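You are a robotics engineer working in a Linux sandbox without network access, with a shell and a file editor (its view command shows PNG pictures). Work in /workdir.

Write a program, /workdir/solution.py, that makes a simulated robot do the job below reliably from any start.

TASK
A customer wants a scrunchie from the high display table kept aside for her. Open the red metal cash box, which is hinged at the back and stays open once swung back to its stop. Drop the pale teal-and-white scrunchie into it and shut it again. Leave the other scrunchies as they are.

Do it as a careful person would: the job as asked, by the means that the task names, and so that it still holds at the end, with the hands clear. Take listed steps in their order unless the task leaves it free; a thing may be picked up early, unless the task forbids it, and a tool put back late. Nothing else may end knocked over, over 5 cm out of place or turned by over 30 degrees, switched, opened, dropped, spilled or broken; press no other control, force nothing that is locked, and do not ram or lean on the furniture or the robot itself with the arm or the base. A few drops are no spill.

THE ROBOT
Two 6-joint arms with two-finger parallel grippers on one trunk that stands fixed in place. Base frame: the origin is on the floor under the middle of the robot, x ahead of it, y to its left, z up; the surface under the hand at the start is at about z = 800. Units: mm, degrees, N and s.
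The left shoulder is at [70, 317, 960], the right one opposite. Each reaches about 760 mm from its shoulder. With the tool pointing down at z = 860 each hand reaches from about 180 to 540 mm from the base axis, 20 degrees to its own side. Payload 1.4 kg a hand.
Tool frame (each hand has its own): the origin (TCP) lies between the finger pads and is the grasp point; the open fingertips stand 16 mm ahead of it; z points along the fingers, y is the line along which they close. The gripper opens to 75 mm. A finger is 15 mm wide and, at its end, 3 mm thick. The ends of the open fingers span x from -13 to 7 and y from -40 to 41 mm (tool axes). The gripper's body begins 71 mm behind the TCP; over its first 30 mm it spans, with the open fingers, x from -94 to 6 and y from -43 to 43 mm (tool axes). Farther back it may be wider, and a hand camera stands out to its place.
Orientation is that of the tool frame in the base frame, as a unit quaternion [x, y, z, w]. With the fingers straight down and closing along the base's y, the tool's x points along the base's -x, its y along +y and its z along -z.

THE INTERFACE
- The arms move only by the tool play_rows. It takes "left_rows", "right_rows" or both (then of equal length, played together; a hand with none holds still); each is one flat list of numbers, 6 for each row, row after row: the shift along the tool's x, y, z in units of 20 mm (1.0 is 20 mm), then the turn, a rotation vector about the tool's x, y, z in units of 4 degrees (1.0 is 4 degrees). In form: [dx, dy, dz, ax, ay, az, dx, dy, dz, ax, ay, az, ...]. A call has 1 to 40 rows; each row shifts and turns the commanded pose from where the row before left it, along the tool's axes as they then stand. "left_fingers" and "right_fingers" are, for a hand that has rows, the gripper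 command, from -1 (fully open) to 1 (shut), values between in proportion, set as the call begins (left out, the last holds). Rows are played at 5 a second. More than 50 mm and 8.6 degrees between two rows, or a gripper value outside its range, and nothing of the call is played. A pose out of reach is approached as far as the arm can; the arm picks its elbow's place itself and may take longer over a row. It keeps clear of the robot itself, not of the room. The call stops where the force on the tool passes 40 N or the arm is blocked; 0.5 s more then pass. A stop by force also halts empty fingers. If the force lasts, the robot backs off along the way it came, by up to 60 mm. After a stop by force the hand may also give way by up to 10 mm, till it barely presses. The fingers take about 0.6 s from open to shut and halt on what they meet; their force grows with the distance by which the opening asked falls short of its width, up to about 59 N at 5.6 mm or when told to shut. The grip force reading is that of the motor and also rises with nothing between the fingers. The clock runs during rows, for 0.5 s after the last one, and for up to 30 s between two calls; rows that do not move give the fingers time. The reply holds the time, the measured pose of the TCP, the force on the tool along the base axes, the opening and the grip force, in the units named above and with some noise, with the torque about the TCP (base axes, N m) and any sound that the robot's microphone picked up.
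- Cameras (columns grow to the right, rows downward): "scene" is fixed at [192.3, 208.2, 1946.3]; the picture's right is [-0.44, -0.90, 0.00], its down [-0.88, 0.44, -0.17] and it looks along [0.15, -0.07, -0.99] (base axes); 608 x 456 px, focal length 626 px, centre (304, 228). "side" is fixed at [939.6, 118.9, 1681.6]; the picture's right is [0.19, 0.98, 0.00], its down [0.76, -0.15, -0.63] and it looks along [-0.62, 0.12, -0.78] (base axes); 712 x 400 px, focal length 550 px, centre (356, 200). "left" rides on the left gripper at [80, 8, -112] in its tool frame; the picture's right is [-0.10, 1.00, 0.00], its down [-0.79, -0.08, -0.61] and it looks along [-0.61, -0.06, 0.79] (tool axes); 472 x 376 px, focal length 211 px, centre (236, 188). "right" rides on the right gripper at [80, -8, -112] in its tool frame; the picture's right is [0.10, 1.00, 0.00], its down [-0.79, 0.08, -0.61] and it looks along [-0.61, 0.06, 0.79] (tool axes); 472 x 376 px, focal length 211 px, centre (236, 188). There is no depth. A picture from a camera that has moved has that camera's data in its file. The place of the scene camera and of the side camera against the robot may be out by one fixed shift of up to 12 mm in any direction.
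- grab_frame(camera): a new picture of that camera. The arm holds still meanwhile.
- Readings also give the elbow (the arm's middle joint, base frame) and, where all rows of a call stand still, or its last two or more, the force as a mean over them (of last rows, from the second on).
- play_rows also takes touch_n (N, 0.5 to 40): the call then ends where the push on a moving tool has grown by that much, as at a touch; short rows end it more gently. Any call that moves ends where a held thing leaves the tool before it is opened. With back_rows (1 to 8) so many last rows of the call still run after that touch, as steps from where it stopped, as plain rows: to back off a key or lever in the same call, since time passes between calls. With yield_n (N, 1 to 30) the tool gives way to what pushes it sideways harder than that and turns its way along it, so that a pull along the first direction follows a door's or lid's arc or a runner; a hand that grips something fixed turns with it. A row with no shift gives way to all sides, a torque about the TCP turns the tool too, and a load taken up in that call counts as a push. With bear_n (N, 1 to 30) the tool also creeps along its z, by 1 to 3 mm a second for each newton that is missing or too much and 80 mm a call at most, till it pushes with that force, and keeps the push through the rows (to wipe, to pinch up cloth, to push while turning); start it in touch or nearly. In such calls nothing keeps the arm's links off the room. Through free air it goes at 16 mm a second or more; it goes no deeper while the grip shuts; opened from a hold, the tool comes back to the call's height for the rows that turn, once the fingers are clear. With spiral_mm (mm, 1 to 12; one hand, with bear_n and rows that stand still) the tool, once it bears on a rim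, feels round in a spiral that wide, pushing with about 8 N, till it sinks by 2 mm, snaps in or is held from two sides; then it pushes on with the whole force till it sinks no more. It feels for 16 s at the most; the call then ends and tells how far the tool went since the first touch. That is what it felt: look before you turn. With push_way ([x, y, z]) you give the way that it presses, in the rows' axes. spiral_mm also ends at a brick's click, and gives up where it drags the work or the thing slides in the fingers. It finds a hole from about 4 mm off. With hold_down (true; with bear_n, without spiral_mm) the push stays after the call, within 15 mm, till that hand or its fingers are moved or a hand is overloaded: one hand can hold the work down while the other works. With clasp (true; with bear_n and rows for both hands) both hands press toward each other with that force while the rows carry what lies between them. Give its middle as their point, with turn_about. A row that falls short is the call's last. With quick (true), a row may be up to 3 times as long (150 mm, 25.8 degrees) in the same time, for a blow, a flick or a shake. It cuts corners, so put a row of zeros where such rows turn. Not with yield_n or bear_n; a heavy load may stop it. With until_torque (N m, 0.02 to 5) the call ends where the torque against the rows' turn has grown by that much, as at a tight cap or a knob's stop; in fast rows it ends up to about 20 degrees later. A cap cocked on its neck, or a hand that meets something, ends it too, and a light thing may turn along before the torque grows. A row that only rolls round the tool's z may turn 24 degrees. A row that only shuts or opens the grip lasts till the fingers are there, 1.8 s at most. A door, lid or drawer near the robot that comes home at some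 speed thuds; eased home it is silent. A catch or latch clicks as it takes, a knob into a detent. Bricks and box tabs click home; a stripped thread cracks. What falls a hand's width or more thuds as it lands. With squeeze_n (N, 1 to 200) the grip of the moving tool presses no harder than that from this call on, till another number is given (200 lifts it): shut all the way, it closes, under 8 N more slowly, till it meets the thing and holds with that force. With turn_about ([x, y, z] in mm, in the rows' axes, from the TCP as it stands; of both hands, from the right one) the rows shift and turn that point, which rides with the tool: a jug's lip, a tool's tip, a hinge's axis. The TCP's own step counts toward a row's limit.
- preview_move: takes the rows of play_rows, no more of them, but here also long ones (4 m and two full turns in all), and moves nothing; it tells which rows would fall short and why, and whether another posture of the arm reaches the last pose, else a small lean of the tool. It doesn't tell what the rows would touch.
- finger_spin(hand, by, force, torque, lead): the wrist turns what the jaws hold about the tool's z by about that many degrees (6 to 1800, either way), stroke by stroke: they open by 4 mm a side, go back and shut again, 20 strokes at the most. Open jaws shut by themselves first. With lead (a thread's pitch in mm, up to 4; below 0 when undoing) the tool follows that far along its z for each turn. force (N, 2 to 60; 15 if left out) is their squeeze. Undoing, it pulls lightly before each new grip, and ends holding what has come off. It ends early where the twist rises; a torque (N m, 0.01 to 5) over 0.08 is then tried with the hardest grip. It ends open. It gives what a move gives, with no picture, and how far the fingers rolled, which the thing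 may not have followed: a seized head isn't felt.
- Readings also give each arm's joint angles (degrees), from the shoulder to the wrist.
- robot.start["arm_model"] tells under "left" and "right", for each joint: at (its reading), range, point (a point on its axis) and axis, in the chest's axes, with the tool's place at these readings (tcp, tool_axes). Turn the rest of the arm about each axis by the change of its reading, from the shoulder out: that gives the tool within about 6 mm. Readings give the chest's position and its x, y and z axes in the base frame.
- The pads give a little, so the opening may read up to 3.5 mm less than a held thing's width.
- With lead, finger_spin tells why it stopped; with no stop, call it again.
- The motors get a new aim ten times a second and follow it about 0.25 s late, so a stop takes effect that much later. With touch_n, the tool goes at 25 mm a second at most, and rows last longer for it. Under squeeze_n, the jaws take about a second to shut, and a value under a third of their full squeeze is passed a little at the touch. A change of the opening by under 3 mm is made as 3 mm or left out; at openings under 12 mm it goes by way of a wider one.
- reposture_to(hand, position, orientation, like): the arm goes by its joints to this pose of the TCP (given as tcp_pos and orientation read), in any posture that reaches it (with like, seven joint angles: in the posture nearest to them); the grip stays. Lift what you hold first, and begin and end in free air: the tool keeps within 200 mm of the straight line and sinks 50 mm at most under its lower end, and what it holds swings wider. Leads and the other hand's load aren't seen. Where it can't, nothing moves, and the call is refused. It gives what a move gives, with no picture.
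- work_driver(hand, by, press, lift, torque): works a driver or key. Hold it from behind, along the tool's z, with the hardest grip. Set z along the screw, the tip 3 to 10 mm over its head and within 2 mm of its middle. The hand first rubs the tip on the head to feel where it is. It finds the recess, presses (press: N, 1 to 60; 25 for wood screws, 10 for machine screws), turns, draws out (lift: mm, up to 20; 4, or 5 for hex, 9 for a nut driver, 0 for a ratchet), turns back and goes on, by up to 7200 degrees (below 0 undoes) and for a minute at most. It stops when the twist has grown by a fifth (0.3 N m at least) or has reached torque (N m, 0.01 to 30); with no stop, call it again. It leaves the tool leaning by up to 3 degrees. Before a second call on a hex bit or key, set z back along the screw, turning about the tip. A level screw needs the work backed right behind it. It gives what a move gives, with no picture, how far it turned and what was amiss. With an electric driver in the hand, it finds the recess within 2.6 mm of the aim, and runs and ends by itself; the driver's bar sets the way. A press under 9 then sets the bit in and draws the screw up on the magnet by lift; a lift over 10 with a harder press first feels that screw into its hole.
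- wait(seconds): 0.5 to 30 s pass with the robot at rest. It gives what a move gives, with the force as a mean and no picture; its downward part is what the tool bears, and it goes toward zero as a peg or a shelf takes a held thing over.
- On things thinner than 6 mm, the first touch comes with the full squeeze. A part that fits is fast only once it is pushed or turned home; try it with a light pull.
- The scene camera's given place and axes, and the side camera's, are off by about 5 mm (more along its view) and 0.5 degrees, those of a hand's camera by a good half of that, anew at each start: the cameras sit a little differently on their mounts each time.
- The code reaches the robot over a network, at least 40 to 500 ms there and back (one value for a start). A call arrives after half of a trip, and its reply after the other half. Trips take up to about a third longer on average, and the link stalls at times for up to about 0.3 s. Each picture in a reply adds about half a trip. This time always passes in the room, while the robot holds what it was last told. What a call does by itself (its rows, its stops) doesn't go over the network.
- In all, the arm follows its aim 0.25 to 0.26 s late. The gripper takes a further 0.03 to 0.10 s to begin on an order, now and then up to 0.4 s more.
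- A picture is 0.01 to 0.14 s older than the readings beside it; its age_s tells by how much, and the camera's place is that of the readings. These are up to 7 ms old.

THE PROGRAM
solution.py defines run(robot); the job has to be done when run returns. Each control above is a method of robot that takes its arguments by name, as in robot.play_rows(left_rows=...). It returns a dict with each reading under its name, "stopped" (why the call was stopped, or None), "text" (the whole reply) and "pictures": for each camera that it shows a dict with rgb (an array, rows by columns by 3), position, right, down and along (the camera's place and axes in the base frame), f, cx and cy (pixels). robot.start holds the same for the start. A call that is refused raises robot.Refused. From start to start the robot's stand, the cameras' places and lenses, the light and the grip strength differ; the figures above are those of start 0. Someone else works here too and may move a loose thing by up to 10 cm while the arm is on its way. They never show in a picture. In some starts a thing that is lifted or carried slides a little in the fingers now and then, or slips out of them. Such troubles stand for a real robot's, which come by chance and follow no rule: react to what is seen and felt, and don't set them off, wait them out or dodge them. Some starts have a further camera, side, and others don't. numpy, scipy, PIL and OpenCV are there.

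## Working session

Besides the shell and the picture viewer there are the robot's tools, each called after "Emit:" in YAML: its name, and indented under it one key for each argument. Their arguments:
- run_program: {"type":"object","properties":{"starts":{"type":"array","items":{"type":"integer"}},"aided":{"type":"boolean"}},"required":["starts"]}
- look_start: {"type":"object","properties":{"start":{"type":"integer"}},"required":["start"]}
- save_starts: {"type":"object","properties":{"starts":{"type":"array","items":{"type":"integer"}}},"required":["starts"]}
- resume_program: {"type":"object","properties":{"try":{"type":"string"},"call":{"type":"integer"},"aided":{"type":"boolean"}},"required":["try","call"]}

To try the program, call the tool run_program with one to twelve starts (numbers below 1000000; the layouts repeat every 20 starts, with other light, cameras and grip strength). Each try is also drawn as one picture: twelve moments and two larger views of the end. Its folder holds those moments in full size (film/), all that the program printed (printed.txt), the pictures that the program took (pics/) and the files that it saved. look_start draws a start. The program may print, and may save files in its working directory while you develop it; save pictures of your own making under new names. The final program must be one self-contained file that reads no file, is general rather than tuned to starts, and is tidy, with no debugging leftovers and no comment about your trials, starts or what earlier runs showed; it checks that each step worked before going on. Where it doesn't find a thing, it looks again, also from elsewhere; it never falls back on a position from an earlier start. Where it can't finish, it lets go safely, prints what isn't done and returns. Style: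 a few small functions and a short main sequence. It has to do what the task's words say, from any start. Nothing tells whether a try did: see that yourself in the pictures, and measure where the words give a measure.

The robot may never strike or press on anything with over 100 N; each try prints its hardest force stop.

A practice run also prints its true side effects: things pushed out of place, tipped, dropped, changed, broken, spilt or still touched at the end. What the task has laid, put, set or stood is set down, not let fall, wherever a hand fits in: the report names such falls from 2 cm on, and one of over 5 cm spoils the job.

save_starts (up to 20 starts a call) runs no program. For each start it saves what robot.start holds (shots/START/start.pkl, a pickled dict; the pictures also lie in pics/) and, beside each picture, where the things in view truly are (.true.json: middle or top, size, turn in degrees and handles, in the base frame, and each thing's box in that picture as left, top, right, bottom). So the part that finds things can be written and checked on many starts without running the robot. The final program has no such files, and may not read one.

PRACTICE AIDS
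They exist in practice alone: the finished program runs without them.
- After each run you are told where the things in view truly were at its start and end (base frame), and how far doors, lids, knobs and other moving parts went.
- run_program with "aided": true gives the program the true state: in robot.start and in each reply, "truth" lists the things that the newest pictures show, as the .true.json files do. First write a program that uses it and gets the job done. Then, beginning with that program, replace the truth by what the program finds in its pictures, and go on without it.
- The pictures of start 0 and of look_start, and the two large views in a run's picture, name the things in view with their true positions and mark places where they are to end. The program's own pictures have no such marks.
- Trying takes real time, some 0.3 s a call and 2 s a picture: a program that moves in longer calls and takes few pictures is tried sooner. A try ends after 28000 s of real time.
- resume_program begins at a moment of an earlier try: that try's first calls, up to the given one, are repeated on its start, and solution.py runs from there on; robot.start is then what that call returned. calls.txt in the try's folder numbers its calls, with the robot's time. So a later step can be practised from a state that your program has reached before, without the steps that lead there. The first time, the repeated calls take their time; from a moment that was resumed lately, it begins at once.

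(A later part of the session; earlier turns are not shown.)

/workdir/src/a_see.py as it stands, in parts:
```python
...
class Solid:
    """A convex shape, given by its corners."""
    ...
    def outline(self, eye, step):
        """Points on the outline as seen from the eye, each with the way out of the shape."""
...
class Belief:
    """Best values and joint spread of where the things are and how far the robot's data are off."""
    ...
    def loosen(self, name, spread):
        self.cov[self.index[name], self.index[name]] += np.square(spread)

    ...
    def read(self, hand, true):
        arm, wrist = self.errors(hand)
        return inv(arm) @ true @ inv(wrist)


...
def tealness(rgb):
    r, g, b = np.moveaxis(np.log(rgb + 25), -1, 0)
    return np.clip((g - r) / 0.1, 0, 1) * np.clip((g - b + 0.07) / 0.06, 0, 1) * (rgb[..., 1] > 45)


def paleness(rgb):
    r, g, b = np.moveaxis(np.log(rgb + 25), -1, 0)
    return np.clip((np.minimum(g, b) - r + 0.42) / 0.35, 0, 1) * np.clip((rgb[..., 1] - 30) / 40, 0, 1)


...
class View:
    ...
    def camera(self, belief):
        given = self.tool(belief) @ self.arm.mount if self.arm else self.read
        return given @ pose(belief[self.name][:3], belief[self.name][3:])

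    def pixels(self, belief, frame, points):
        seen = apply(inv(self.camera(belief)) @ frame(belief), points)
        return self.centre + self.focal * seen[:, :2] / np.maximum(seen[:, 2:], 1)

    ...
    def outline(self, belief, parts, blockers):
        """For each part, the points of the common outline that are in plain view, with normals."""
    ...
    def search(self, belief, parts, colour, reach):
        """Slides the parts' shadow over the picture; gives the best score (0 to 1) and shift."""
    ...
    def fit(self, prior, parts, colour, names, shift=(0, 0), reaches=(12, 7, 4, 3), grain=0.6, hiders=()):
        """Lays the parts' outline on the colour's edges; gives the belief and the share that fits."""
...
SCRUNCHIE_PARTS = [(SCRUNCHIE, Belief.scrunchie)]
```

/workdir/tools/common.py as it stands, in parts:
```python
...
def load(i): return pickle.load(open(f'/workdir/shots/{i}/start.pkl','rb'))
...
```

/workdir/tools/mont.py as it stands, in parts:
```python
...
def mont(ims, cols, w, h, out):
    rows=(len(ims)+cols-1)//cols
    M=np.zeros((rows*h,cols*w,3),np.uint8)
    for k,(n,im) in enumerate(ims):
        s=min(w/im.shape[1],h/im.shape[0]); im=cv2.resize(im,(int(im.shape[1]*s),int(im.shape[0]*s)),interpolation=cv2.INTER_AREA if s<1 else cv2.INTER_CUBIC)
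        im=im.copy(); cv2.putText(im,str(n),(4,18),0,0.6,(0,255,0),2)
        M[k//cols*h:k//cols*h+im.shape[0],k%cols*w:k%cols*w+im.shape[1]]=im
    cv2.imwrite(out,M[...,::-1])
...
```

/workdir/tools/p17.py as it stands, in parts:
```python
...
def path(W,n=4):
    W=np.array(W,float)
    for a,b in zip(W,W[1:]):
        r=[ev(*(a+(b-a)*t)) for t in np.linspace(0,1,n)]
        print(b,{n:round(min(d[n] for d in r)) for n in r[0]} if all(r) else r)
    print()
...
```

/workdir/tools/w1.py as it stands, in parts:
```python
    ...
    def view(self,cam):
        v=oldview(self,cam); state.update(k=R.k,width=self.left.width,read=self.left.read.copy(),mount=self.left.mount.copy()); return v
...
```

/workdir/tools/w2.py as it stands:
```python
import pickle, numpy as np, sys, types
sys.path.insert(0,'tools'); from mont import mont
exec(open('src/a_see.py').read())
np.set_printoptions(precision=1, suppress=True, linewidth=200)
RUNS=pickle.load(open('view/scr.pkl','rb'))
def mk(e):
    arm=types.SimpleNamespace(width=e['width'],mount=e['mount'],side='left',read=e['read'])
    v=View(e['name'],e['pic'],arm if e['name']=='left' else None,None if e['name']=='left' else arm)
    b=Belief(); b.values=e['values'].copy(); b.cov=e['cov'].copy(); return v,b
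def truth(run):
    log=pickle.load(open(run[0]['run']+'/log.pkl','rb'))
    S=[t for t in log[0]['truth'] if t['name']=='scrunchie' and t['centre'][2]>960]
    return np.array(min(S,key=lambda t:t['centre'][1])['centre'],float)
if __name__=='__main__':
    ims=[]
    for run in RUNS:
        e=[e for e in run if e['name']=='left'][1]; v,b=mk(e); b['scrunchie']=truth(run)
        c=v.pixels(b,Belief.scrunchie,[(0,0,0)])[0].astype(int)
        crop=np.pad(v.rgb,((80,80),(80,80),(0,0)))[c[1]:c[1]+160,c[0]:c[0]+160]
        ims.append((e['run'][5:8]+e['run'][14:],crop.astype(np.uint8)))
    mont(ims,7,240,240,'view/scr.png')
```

View /workdir/view/scr.png

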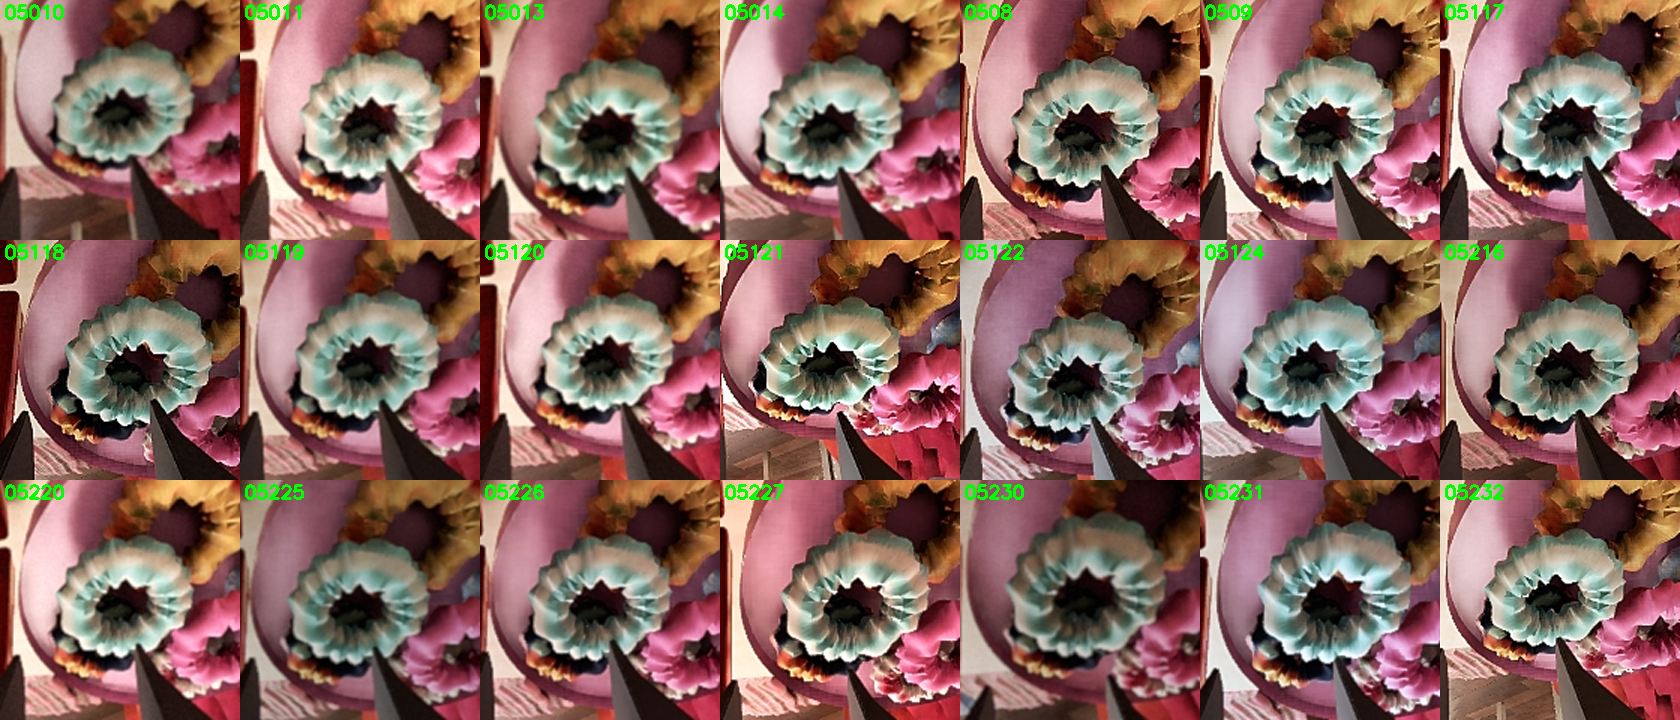

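```bash
cd /workdir; cat > tools/w3.py <<'E'
exec(open('tools/w2.py').read().split("if __name__")[0])
import os
if not os.path.exists('view/scr_truth.pkl'): pickle.dump([truth(r) for r in RUNS],open('view/scr_truth.pkl','wb'))
TR=pickle.load(open('view/scr_truth.pkl','rb'))
def cloth(rgb):
    r, g, b = np.moveaxis(np.log(rgb + 25), -1, 0)
    return (np.clip((0.14 + g - (r + b) / 2) / 0.08, 0, 1) * np.clip((0.42 - g + b) / 0.15, 0, 1) * np.clip((rgb[..., 1] - 30) / 40, 0, 1))
RH=float(sys.argv[2]) if len(sys.argv)>2 else 17
HOLE=[(Solid([(RH*np.cos(a),RH*np.sin(a),z) for a in np.arange(20)*np.pi/10 for z in (-0.5,0.5)]),Belief.scrunchie)]
def notpale(rgb): return 1-paleness(rgb)
def outer(view,belief,reach,colour):
    score, shift = view.search(belief, SCRUNCHIE_PARTS, tealness if colour is paleness else lambda c: (cloth(c)+tealness(c))/2, reach)
    size = view.focal / norm(belief["scrunchie"] - view.camera(belief)[:3, 3])
    fitted, share = view.fit(belief, SCRUNCHIE_PARTS, colour, ["scrunchie", "ruffle"], shift,[3 + 6 * size, 3 + 4 * size, 2 + 4 * size], max(1, 2 * size))
    return fitted,score,share,SCRUNCHIE_PARTS
def hole(view,belief,reach):
    score, shift = view.search(belief, SCRUNCHIE_PARTS, tealness, reach)
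    size = view.focal / norm(belief["scrunchie"] - view.camera(belief)[:3, 3])
    fitted, share = view.fit(belief, HOLE, notpale, ["scrunchie", "ruffle"], shift,[3 + 8 * size, 3 + 4 * size, 2 + 4 * size], max(1, 2 * size))
    return fitted,score,share,HOLE
M={'old':lambda *a:outer(*a,paleness),'cloth':lambda *a:outer(*a,cloth),'hole':hole}[sys.argv[1]]
ims=[]; E=[]
for run,T in zip(RUNS,TR):
    seq=[e for e in run if e['name']=='left'][:-1]
    if '052_start30' in run[0]['run']: seq=seq[-3:]
    b=None; txt=''
    for k,e in enumerate(seq):
        v,b0=mk(e)
        if b is None: b=b0
        else:
            b.loosen('scrunchie',(1,1,0)); b.loosen('left wrist',(.8,.8,.8,.3,.3,.3))
        b,score,share,parts=M(v,b,e['reach']); txt+=f' {score:.2f}/{share:.2f}'
    E.append(b['scrunchie']-T); print(run[0]['run'][5:],E[-1],b['ruffle'],txt)
    im=cv2.resize(v.rgb,None,fx=2,fy=2).clip(0,255).astype(np.uint8)
    for fr,p,n in v.outline(b,parts,v.gripper):
        for u in v.pixels(b,fr,p): cv2.circle(im,tuple(np.int32(u*2+.5)),2,(0,255,0),-1)
    c=(v.pixels(b,Belief.scrunchie,[(0,0,0)])[0]*2).astype(int)
    ims.append((run[0]['run'][5:8]+run[0]['run'][14:],np.pad(im,((180,180),(180,180),(0,0)))[c[1]:c[1]+360,c[0]:c[0]+360]))
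print('mean',np.mean(E,0),'sd',np.std(E,0)); mont(ims,7,240,240,f'view/scr_{sys.argv[1]}.png')
E
python3 tools/w3.py old | tail -1 & python3 tools/w3.py cloth > view/o1.txt; python3 tools/w3.py hole; cat view/o1.txt; wait
```

```text
mean [1.2 0.7 5.5] sd [5.9 4.3 3.3]
050_start10 [-9.8 -4.  10.4] [8.9]  0.33/0.88 0.25/0.88 0.25/0.95
050_start11 [-3.4  3.1  6.1] [-0.4]  0.24/1.00 0.24/0.95 0.27/0.93
050_start13 [-4.8  0.4 25.7] [20.9]  0.29/0.90 0.19/0.98 0.20/0.98 0.20/0.95
050_start14 [-3.8 -5.9 12.4] [6.5]  0.31/0.79 0.27/0.79 0.27/0.93
050_start8 [-4.7  2.4 17.4] [13.1]  0.27/0.85 0.19/0.95 0.22/0.95
050_start9 [-1.  -0.4  8.1] [1.5]  0.36/0.98 0.35/1.00 0.34/0.95
051_start17 [-7.7  1.3 13.3] [4.1]  0.36/0.98 0.35/1.00 0.35/0.95
051_start18 [2.5 7.5 7.6] [6.9]  0.37/0.93 0.35/1.00 0.34/0.93
051_start19 [-6.8  1.3 10.2] [1.]  0.35/0.93 0.34/1.00 0.34/0.90
051_start20 [-4.1  2.8  1.8] [-1.3]  0.30/1.00 0.29/1.00 0.29/0.95 0.29/0.95
051_start21 [-6.4 -9.4 14.2] [15.3]  0.30/0.98 0.20/0.98 0.19/1.00 0.19/1.00
051_start22 [8.7 0.6 6.6] [2.9]  0.33/0.93 0.33/0.95 0.32/0.95
051_start24 [ 3.4 -5.   1.4] [0.9]  0.55/0.95 0.51/1.00 0.47/1.00
052_start16 [-6.8  6.4  8.3] [7.6]  0.33/0.86 0.25/0.90 0.29/0.90 0.29/0.95
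052_start20 [-1.2  1.4  3.8] [-1.3]  0.29/0.97 0.29/0.95 0.30/0.85
052_start25 [-1.2 -2.9 11.6] [4.9]  0.38/0.81 0.38/0.98 0.36/0.91
052_start26 [-3.  -3.2  8.2] [2.]  0.28/0.95 0.28/1.00 0.28/0.90
052_start27 [-14.6   4.6  26.3] [18.2]  0.21/0.98 0.12/0.95 0.13/0.90
052_start30 [13.  -2.2 -1.5] [-8.6]  0.35/0.55 0.39/0.46 0.40/0.61
052_start31 [-8.2  5.8 12.3] [6.5]  0.36/0.88 0.35/1.00 0.34/0.93
052_start32 [-7.5 -6.3  3.6] [-5.1]  0.35/0.85 0.34/1.00 0.34/0.98
mean [-3.2 -0.1  9.9] sd [6.1 4.4 6.9]
050_start10 [-4.8 -3.2  0.1] [0.5]  0.48/1.00 0.44/0.84 0.44/0.91
050_start11 [-3.3  3.   7.7] [2.7]  0.46/1.00 0.42/0.93 0.38/0.91
050_start13 [3.5 3.2 8.8] [4.1]  0.47/0.99 0.46/0.96 0.41/0.98 0.44/0.97
050_start14 [ 1.5 -5.9  3.2] [0.8]  0.44/0.99 0.41/0.81 0.42/0.87
050_start8 [3.1 1.8 6.7] [1.9]  0.46/1.00 0.45/0.98 0.42/0.91
050_start9 [0.7 0.8 5.7] [1.7]  0.49/0.98 0.46/0.91 0.43/0.90
051_start17 [-7.5  0.7 13.4] [1.7]  0.52/1.00 0.48/0.96 0.46/0.96
051_start18 [2.6 7.6 7.3] [3.4]  0.53/0.99 0.48/0.99 0.42/1.00
051_start19 [-4.8  1.2  8.5] [0.]  0.51/1.00 0.48/0.98 0.47/0.97
051_start20 [-3.9  2.9  2.5] [1.]  0.47/1.00 0.44/0.91 0.41/0.88 0.42/0.86
051_start21 [ 0.3 -7.1  1.3] [-2.5]  0.45/0.95 0.48/0.92 0.47/0.97 0.48/0.98
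051_start22 [9.  1.1 5.2] [2.1]  0.50/0.98 0.45/0.94 0.44/0.97
051_start24 [ 3.2 -5.8  1.6] [0.7]  0.59/1.00 0.56/0.94 0.52/0.90
052_start16 [-2.3  6.   3.6] [-0.2]  0.50/0.95 0.45/0.95 0.44/0.93 0.44/0.91
052_start20 [-1.2  1.9  4.1] [1.3]  0.48/1.00 0.43/0.89 0.40/0.83
052_start25 [ 0.8 -3.5  8.4] [1.9]  0.53/1.00 0.52/0.96 0.47/0.96
052_start26 [-1.2 -2.9  6.3] [1.3]  0.49/1.00 0.47/0.96 0.44/0.98
052_start27 [-3.5  6.2  9.2] [1.6]  0.46/0.99 0.44/0.96 0.40/0.94
052_start30 [-27.3  -4.8  21.3] [-18.3]  0.25/0.50 0.24/0.95 0.36/0.95
052_start31 [-5.6  5.2  9.3] [1.9]  0.43/0.99 0.51/0.95 0.43/0.96
052_start32 [-7.4 -6.6  5. ] [-2.]  0.46/0.99 0.47/0.93 0.45/0.86
mean [-2.3  0.1  6.6] sd [6.9 4.4 4.6]
```

View /workdir/view/scr_cloth.png

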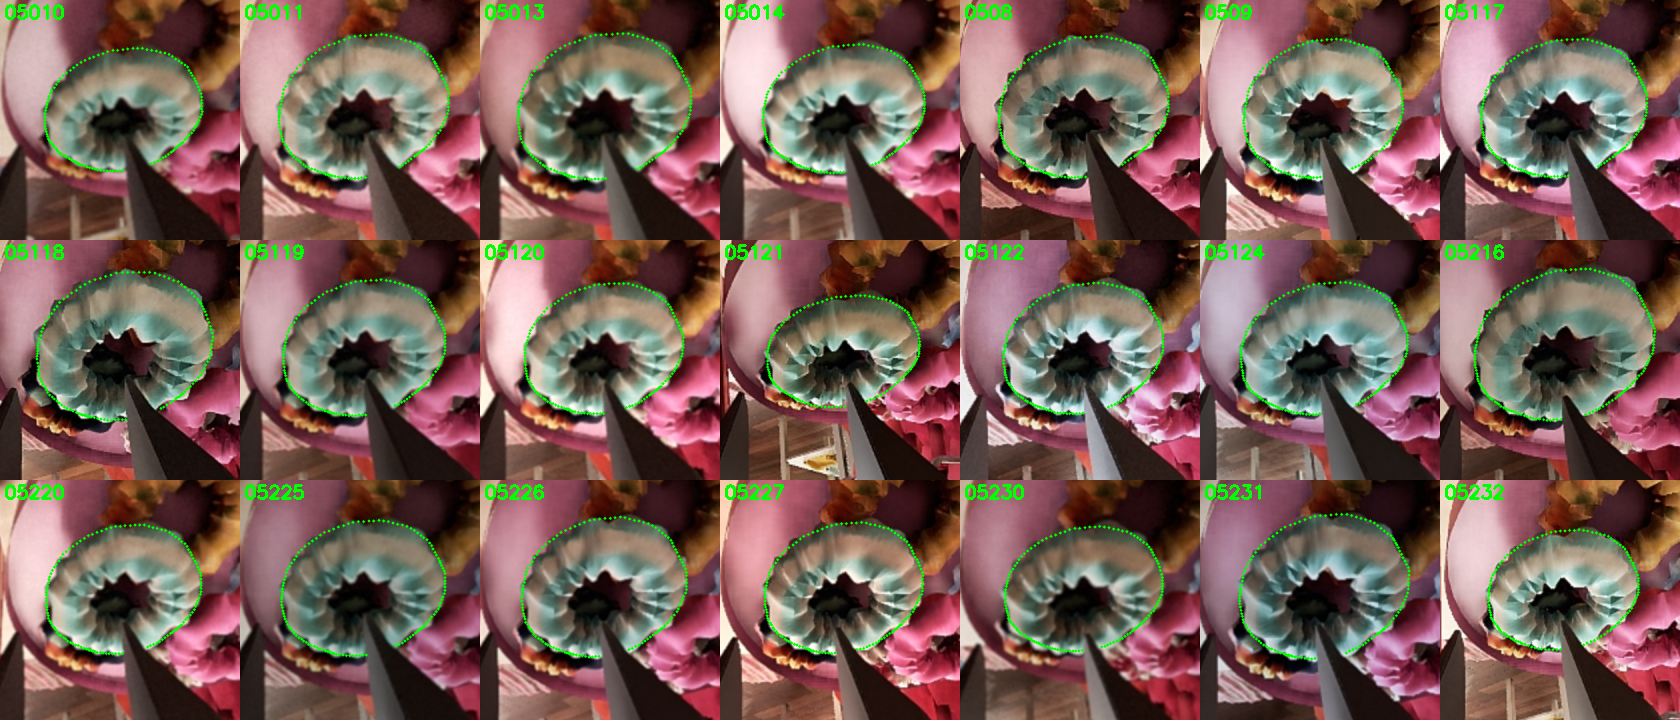

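```bash
cd /workdir; sed -n '/^TRY put/,/^over/p' runs/052_start30/out.txt | sed -E 's/ +/ /g; s/\[ /[/g' | cut -c1-150
```

```text
TRY put the teal scrunchie into it
 fit8 scr scene 0.31 [-96 -76] sh 0.73 [0.] err [5. 6.4 -8.5]
 fit9 scr side 0.33 [0 -8] sh 0.94 [-1.5] err [0.9 1.3 4.4]
 ! 40 left hand would fall short: row 1, 2, 3 (row 1: joint 4 at its end (1 is at the shoulder); short by 
 ! 41 left hand would fall short: row 1, 2, 3 (row 1: joint 4 at its end (1 is at the shoulder); short by 
pitch 68
 fit10 scr left 0.27 [0 8] sh 0.91 [1.] err [31.6 -7.6 -18.1]
 ! 45 left hand OOR: row 4 (row 4: joint 4 at its end (1 is at the shoulder); short by 24.0 mm and 0.0 deg
 fit11 scr left 0.40 [16 -8] sh 0.91 [-13.2] err [-0.1 1.3 6.4]
 fit12 scr left 0.37 [0 4] sh 0.87 [-13.7] err [1.9 1.4 6.5]
servo [0.8 0.7 10.6] [0. 0. 0.]
 ! 49 left hand OOR: row 5 (row 5: joint 4 at its end (1 is at the shoulder); short by 6.0 mm and 0.0 degr
TRY put the teal scrunchie into it
 fit13 scr scene 0.37 [-4 0] sh 0.83 [-13.7] err [-12.9 -18.5 62.4]
 fit14 scr side 0.35 [4 28] sh 0.86 [-8.2] err [4.8 2.2 8.6]
 ! 53 left hand would fall short: row 1, 2, 3 (row 1: joint 4 at its end (1 is at the shoulder); short by 
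 ! 54 left hand would fall short: row 1, 2, 3 (row 1: joint 4 at its end (1 is at the shoulder); short by 
 ! 55 left hand would fall short: row 1, 2 (row 1: joint 4 at its end (1 is at the shoulder); short by 36.
pitch 63
 fit15 scr left 0.27 [-4 0] sh 0.93 [0.7] err [37.1 -5.4 -23.1]
 fit16 scr left 0.35 [24 -8] sh 0.84 [-14.7] err [-0.4 1.6 6.7]
 fit17 scr left 0.38 [0 0] sh 0.85 [-14.7] err [0.3 2.5 6.3]
servo [0.5 -0. 8. ] [0. 0. 0.]
 fit18 scr left 0.39 [0 0] sh 0.89 [-14.6] err [0.5 2.5 6.4]
servo [-0.2 -0.3 -1.4] [0.3 0. 5.2]
down [-2.8 -33.3 -17.3] [4.5 1. 1.1]
grip 20.3
lift 14.6
 fit19 box left 0.53 [1.4] sh 0.83 tilt -0.0 lid 105.4/105.0 err [1.9 -0.8 -0.6 1.3]
over l [-13.8 -22.9 50.1] F[2.6 -2.1 1.5] w13.6 box [0. 0. 1.] 0.0 0 lid 105.0
```

```bash
cd /workdir; cat > tools/w4.py <<'E'
exec(open('tools/w2.py').read().split("if __name__")[0])
np.set_printoptions(precision=2)
TR=pickle.load(open('view/scr_truth.pkl','rb'))
def col(v,b,fr,P):
    at=v.pixels(b,fr,P).astype(np.float32); c=cv2.remap(v.rgb,at[None],None,cv2.INTER_LINEAR)[0]
    r,g,bl=np.log(c+25).T; return r-g,g-bl,c[:,1]
for run,T in list(zip(RUNS,TR))[::2]:
    L=[e for e in run if e['name']=='left']
    v,b=mk(L[-2]); 
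    band=[(r*np.cos(a),r*np.sin(a),z) for a in np.radians(range(120,241,6)) for r,z in ((30,14),(34,13),(38,10),(41,6))]
    b['scrunchie']=T+[-2,0,6]
    x,y,g=col(v,b,Belief.scrunchie,band); i=np.argsort(x)[-25:]
    v2,b2=mk(L[-1]); tx,ty,tg=col(v2,b2,Belief.box,[(d,l,0) for d in (-100,-50,0) for l in (150,170,190)])
    print(run[0]['run'][5:],'band',np.array([x[i].mean(),y[i].mean()]),int(g[i].mean()),'table',np.array([np.median(tx),np.median(ty)]),int(np.median(tg)))
E
python3 tools/w4.py; for i in $(seq 0 19); do [ -d shots/$i ] && (ls shots/$i/pics | grep -q side.png || echo "no side $i"); done; ls shots
```

```text
050_start10 band [0.14 0.11] 107 table [0.27 0.12] 9
050_start13 band [0.19 0.19] 117 table [0.23 0.16] 10
050_start8 band [0.14 0.14] 129 table [0.23 0.1 ] 7
051_start17 band [0.09 0.08] 147 table [0.22 0.  ] 6
051_start19 band [0.1  0.11] 126 table [0.2  0.14] 8
051_start21 band [0.54 0.  ] 52 table [0.2  0.04] 10
051_start24 band [0.24 0.03] 90 table [0.08 0.06] 13
052_start20 band [0.15 0.14] 132 table [0.23 0.16] 19
052_start26 band [0.19 0.12] 110 table [0.25 0.03] 5
052_start30 band [0.15 0.05] 56 table [0.16 0.01] 2
052_start32 band [0.16 0.06] 121 table [0.2  0.15] 20
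0
1
10
11
12
13
14
16
17
18
19
2
20
21
22
24
25
26
27
3
30
31
32
33
34
36
37
39
4
5
6
7
8
9
```

```bash
cd /workdir; python3 -c "
import pickle,glob
for f in sorted(glob.glob('shots/*/start.pkl'),key=lambda s:int(s.split('/')[1])):
    s=pickle.load(open(f,'rb')); print(f.split('/')[1],'side' in s['pictures'],[round(x) for x in s['left_tcp_pos']],[round(x) for x in s['right_tcp_pos']],end=' | ')
"; sed -i 's/for d in (-100,-50,0) for l in (150,170,190)/for d in (-170,-150,-130) for l in (-30,30,90)/' tools/w4.py; python3 tools/w4.py
```

```text
0 True [160, 537, 887] [306, -300, 884] | 1 True [189, 623, 888] [396, -300, 884] | 2 True [160, 536, 882] [306, -300, 885] | 3 True [159, 536, 882] [307, -300, 885] | 4 True [187, 624, 886] [394, -301, 885] | 5 True [159, 540, 885] [306, -298, 885] | 6 True [162, 536, 887] [306, -299, 884] | 7 True [187, 624, 888] [398, -302, 885] | 8 True [159, 537, 886] [306, -300, 885] | 9 True [162, 536, 888] [306, -299, 884] | 10 True [187, 624, 887] [398, -300, 884] | 11 True [158, 535, 881] [307, -300, 885] | 12 True [187, 624, 887] [397, -302, 885] | 13 True [163, 542, 890] [305, -300, 884] | 14 True [186, 624, 895] [400, -300, 889] | 16 True [158, 534, 882] [307, -301, 885] | 17 True [159, 536, 881] [309, -300, 885] | 18 True [162, 540, 884] [306, -300, 885] | 19 True [160, 538, 884] [307, -299, 884] | 20 True [160, 537, 887] [306, -300, 885] | 21 True [186, 624, 889] [396, -300, 884] | 22 True [160, 536, 885] [306, -300, 885] | 24 True [187, 625, 886] [394, -300, 884] | 25 True [158, 539, 885] [306, -298, 884] | 26 True [159, 534, 884] [306, -300, 885] | 27 True [187, 624, 888] [398, -301, 885] | 30 True [187, 625, 888] [398, -303, 884] | 31 True [161, 539, 884] [308, -299, 885] | 32 True [187, 624, 887] [398, -302, 885] | 33 True [160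, 541, 886] [305, -300, 884] | 34 True [186, 624, 895] [400, -303, 889] | 36 True [158, 534, 882] [307, -301, 885] | 37 True [158, 535, 882] [309, -300, 885] | 39 True [161, 539, 889] [307, -298, 884] | 050_start10 band [0.14 0.11] 107 table [0. 0.] 0
050_start13 band [0.19 0.19] 117 table [0. 0.] 0
050_start8 band [0.14 0.14] 129 table [0. 0.] 0
051_start17 band [0.09 0.08] 147 table [0. 0.] 0
051_start19 band [0.1  0.11] 126 table [0. 0.] 0
051_start21 band [0.54 0.  ] 52 table [0. 0.] 0
051_start24 band [0.24 0.03] 90 table [0. 0.] 0
052_start20 band [0.15 0.14] 132 table [0. 0.] 0
052_start26 band [0.19 0.12] 110 table [0. 0.] 0
052_start30 band [0.15 0.05] 56 table [0. 0.] 0
052_start32 band [0.16 0.06] 121 table [0. 0.] 0
```

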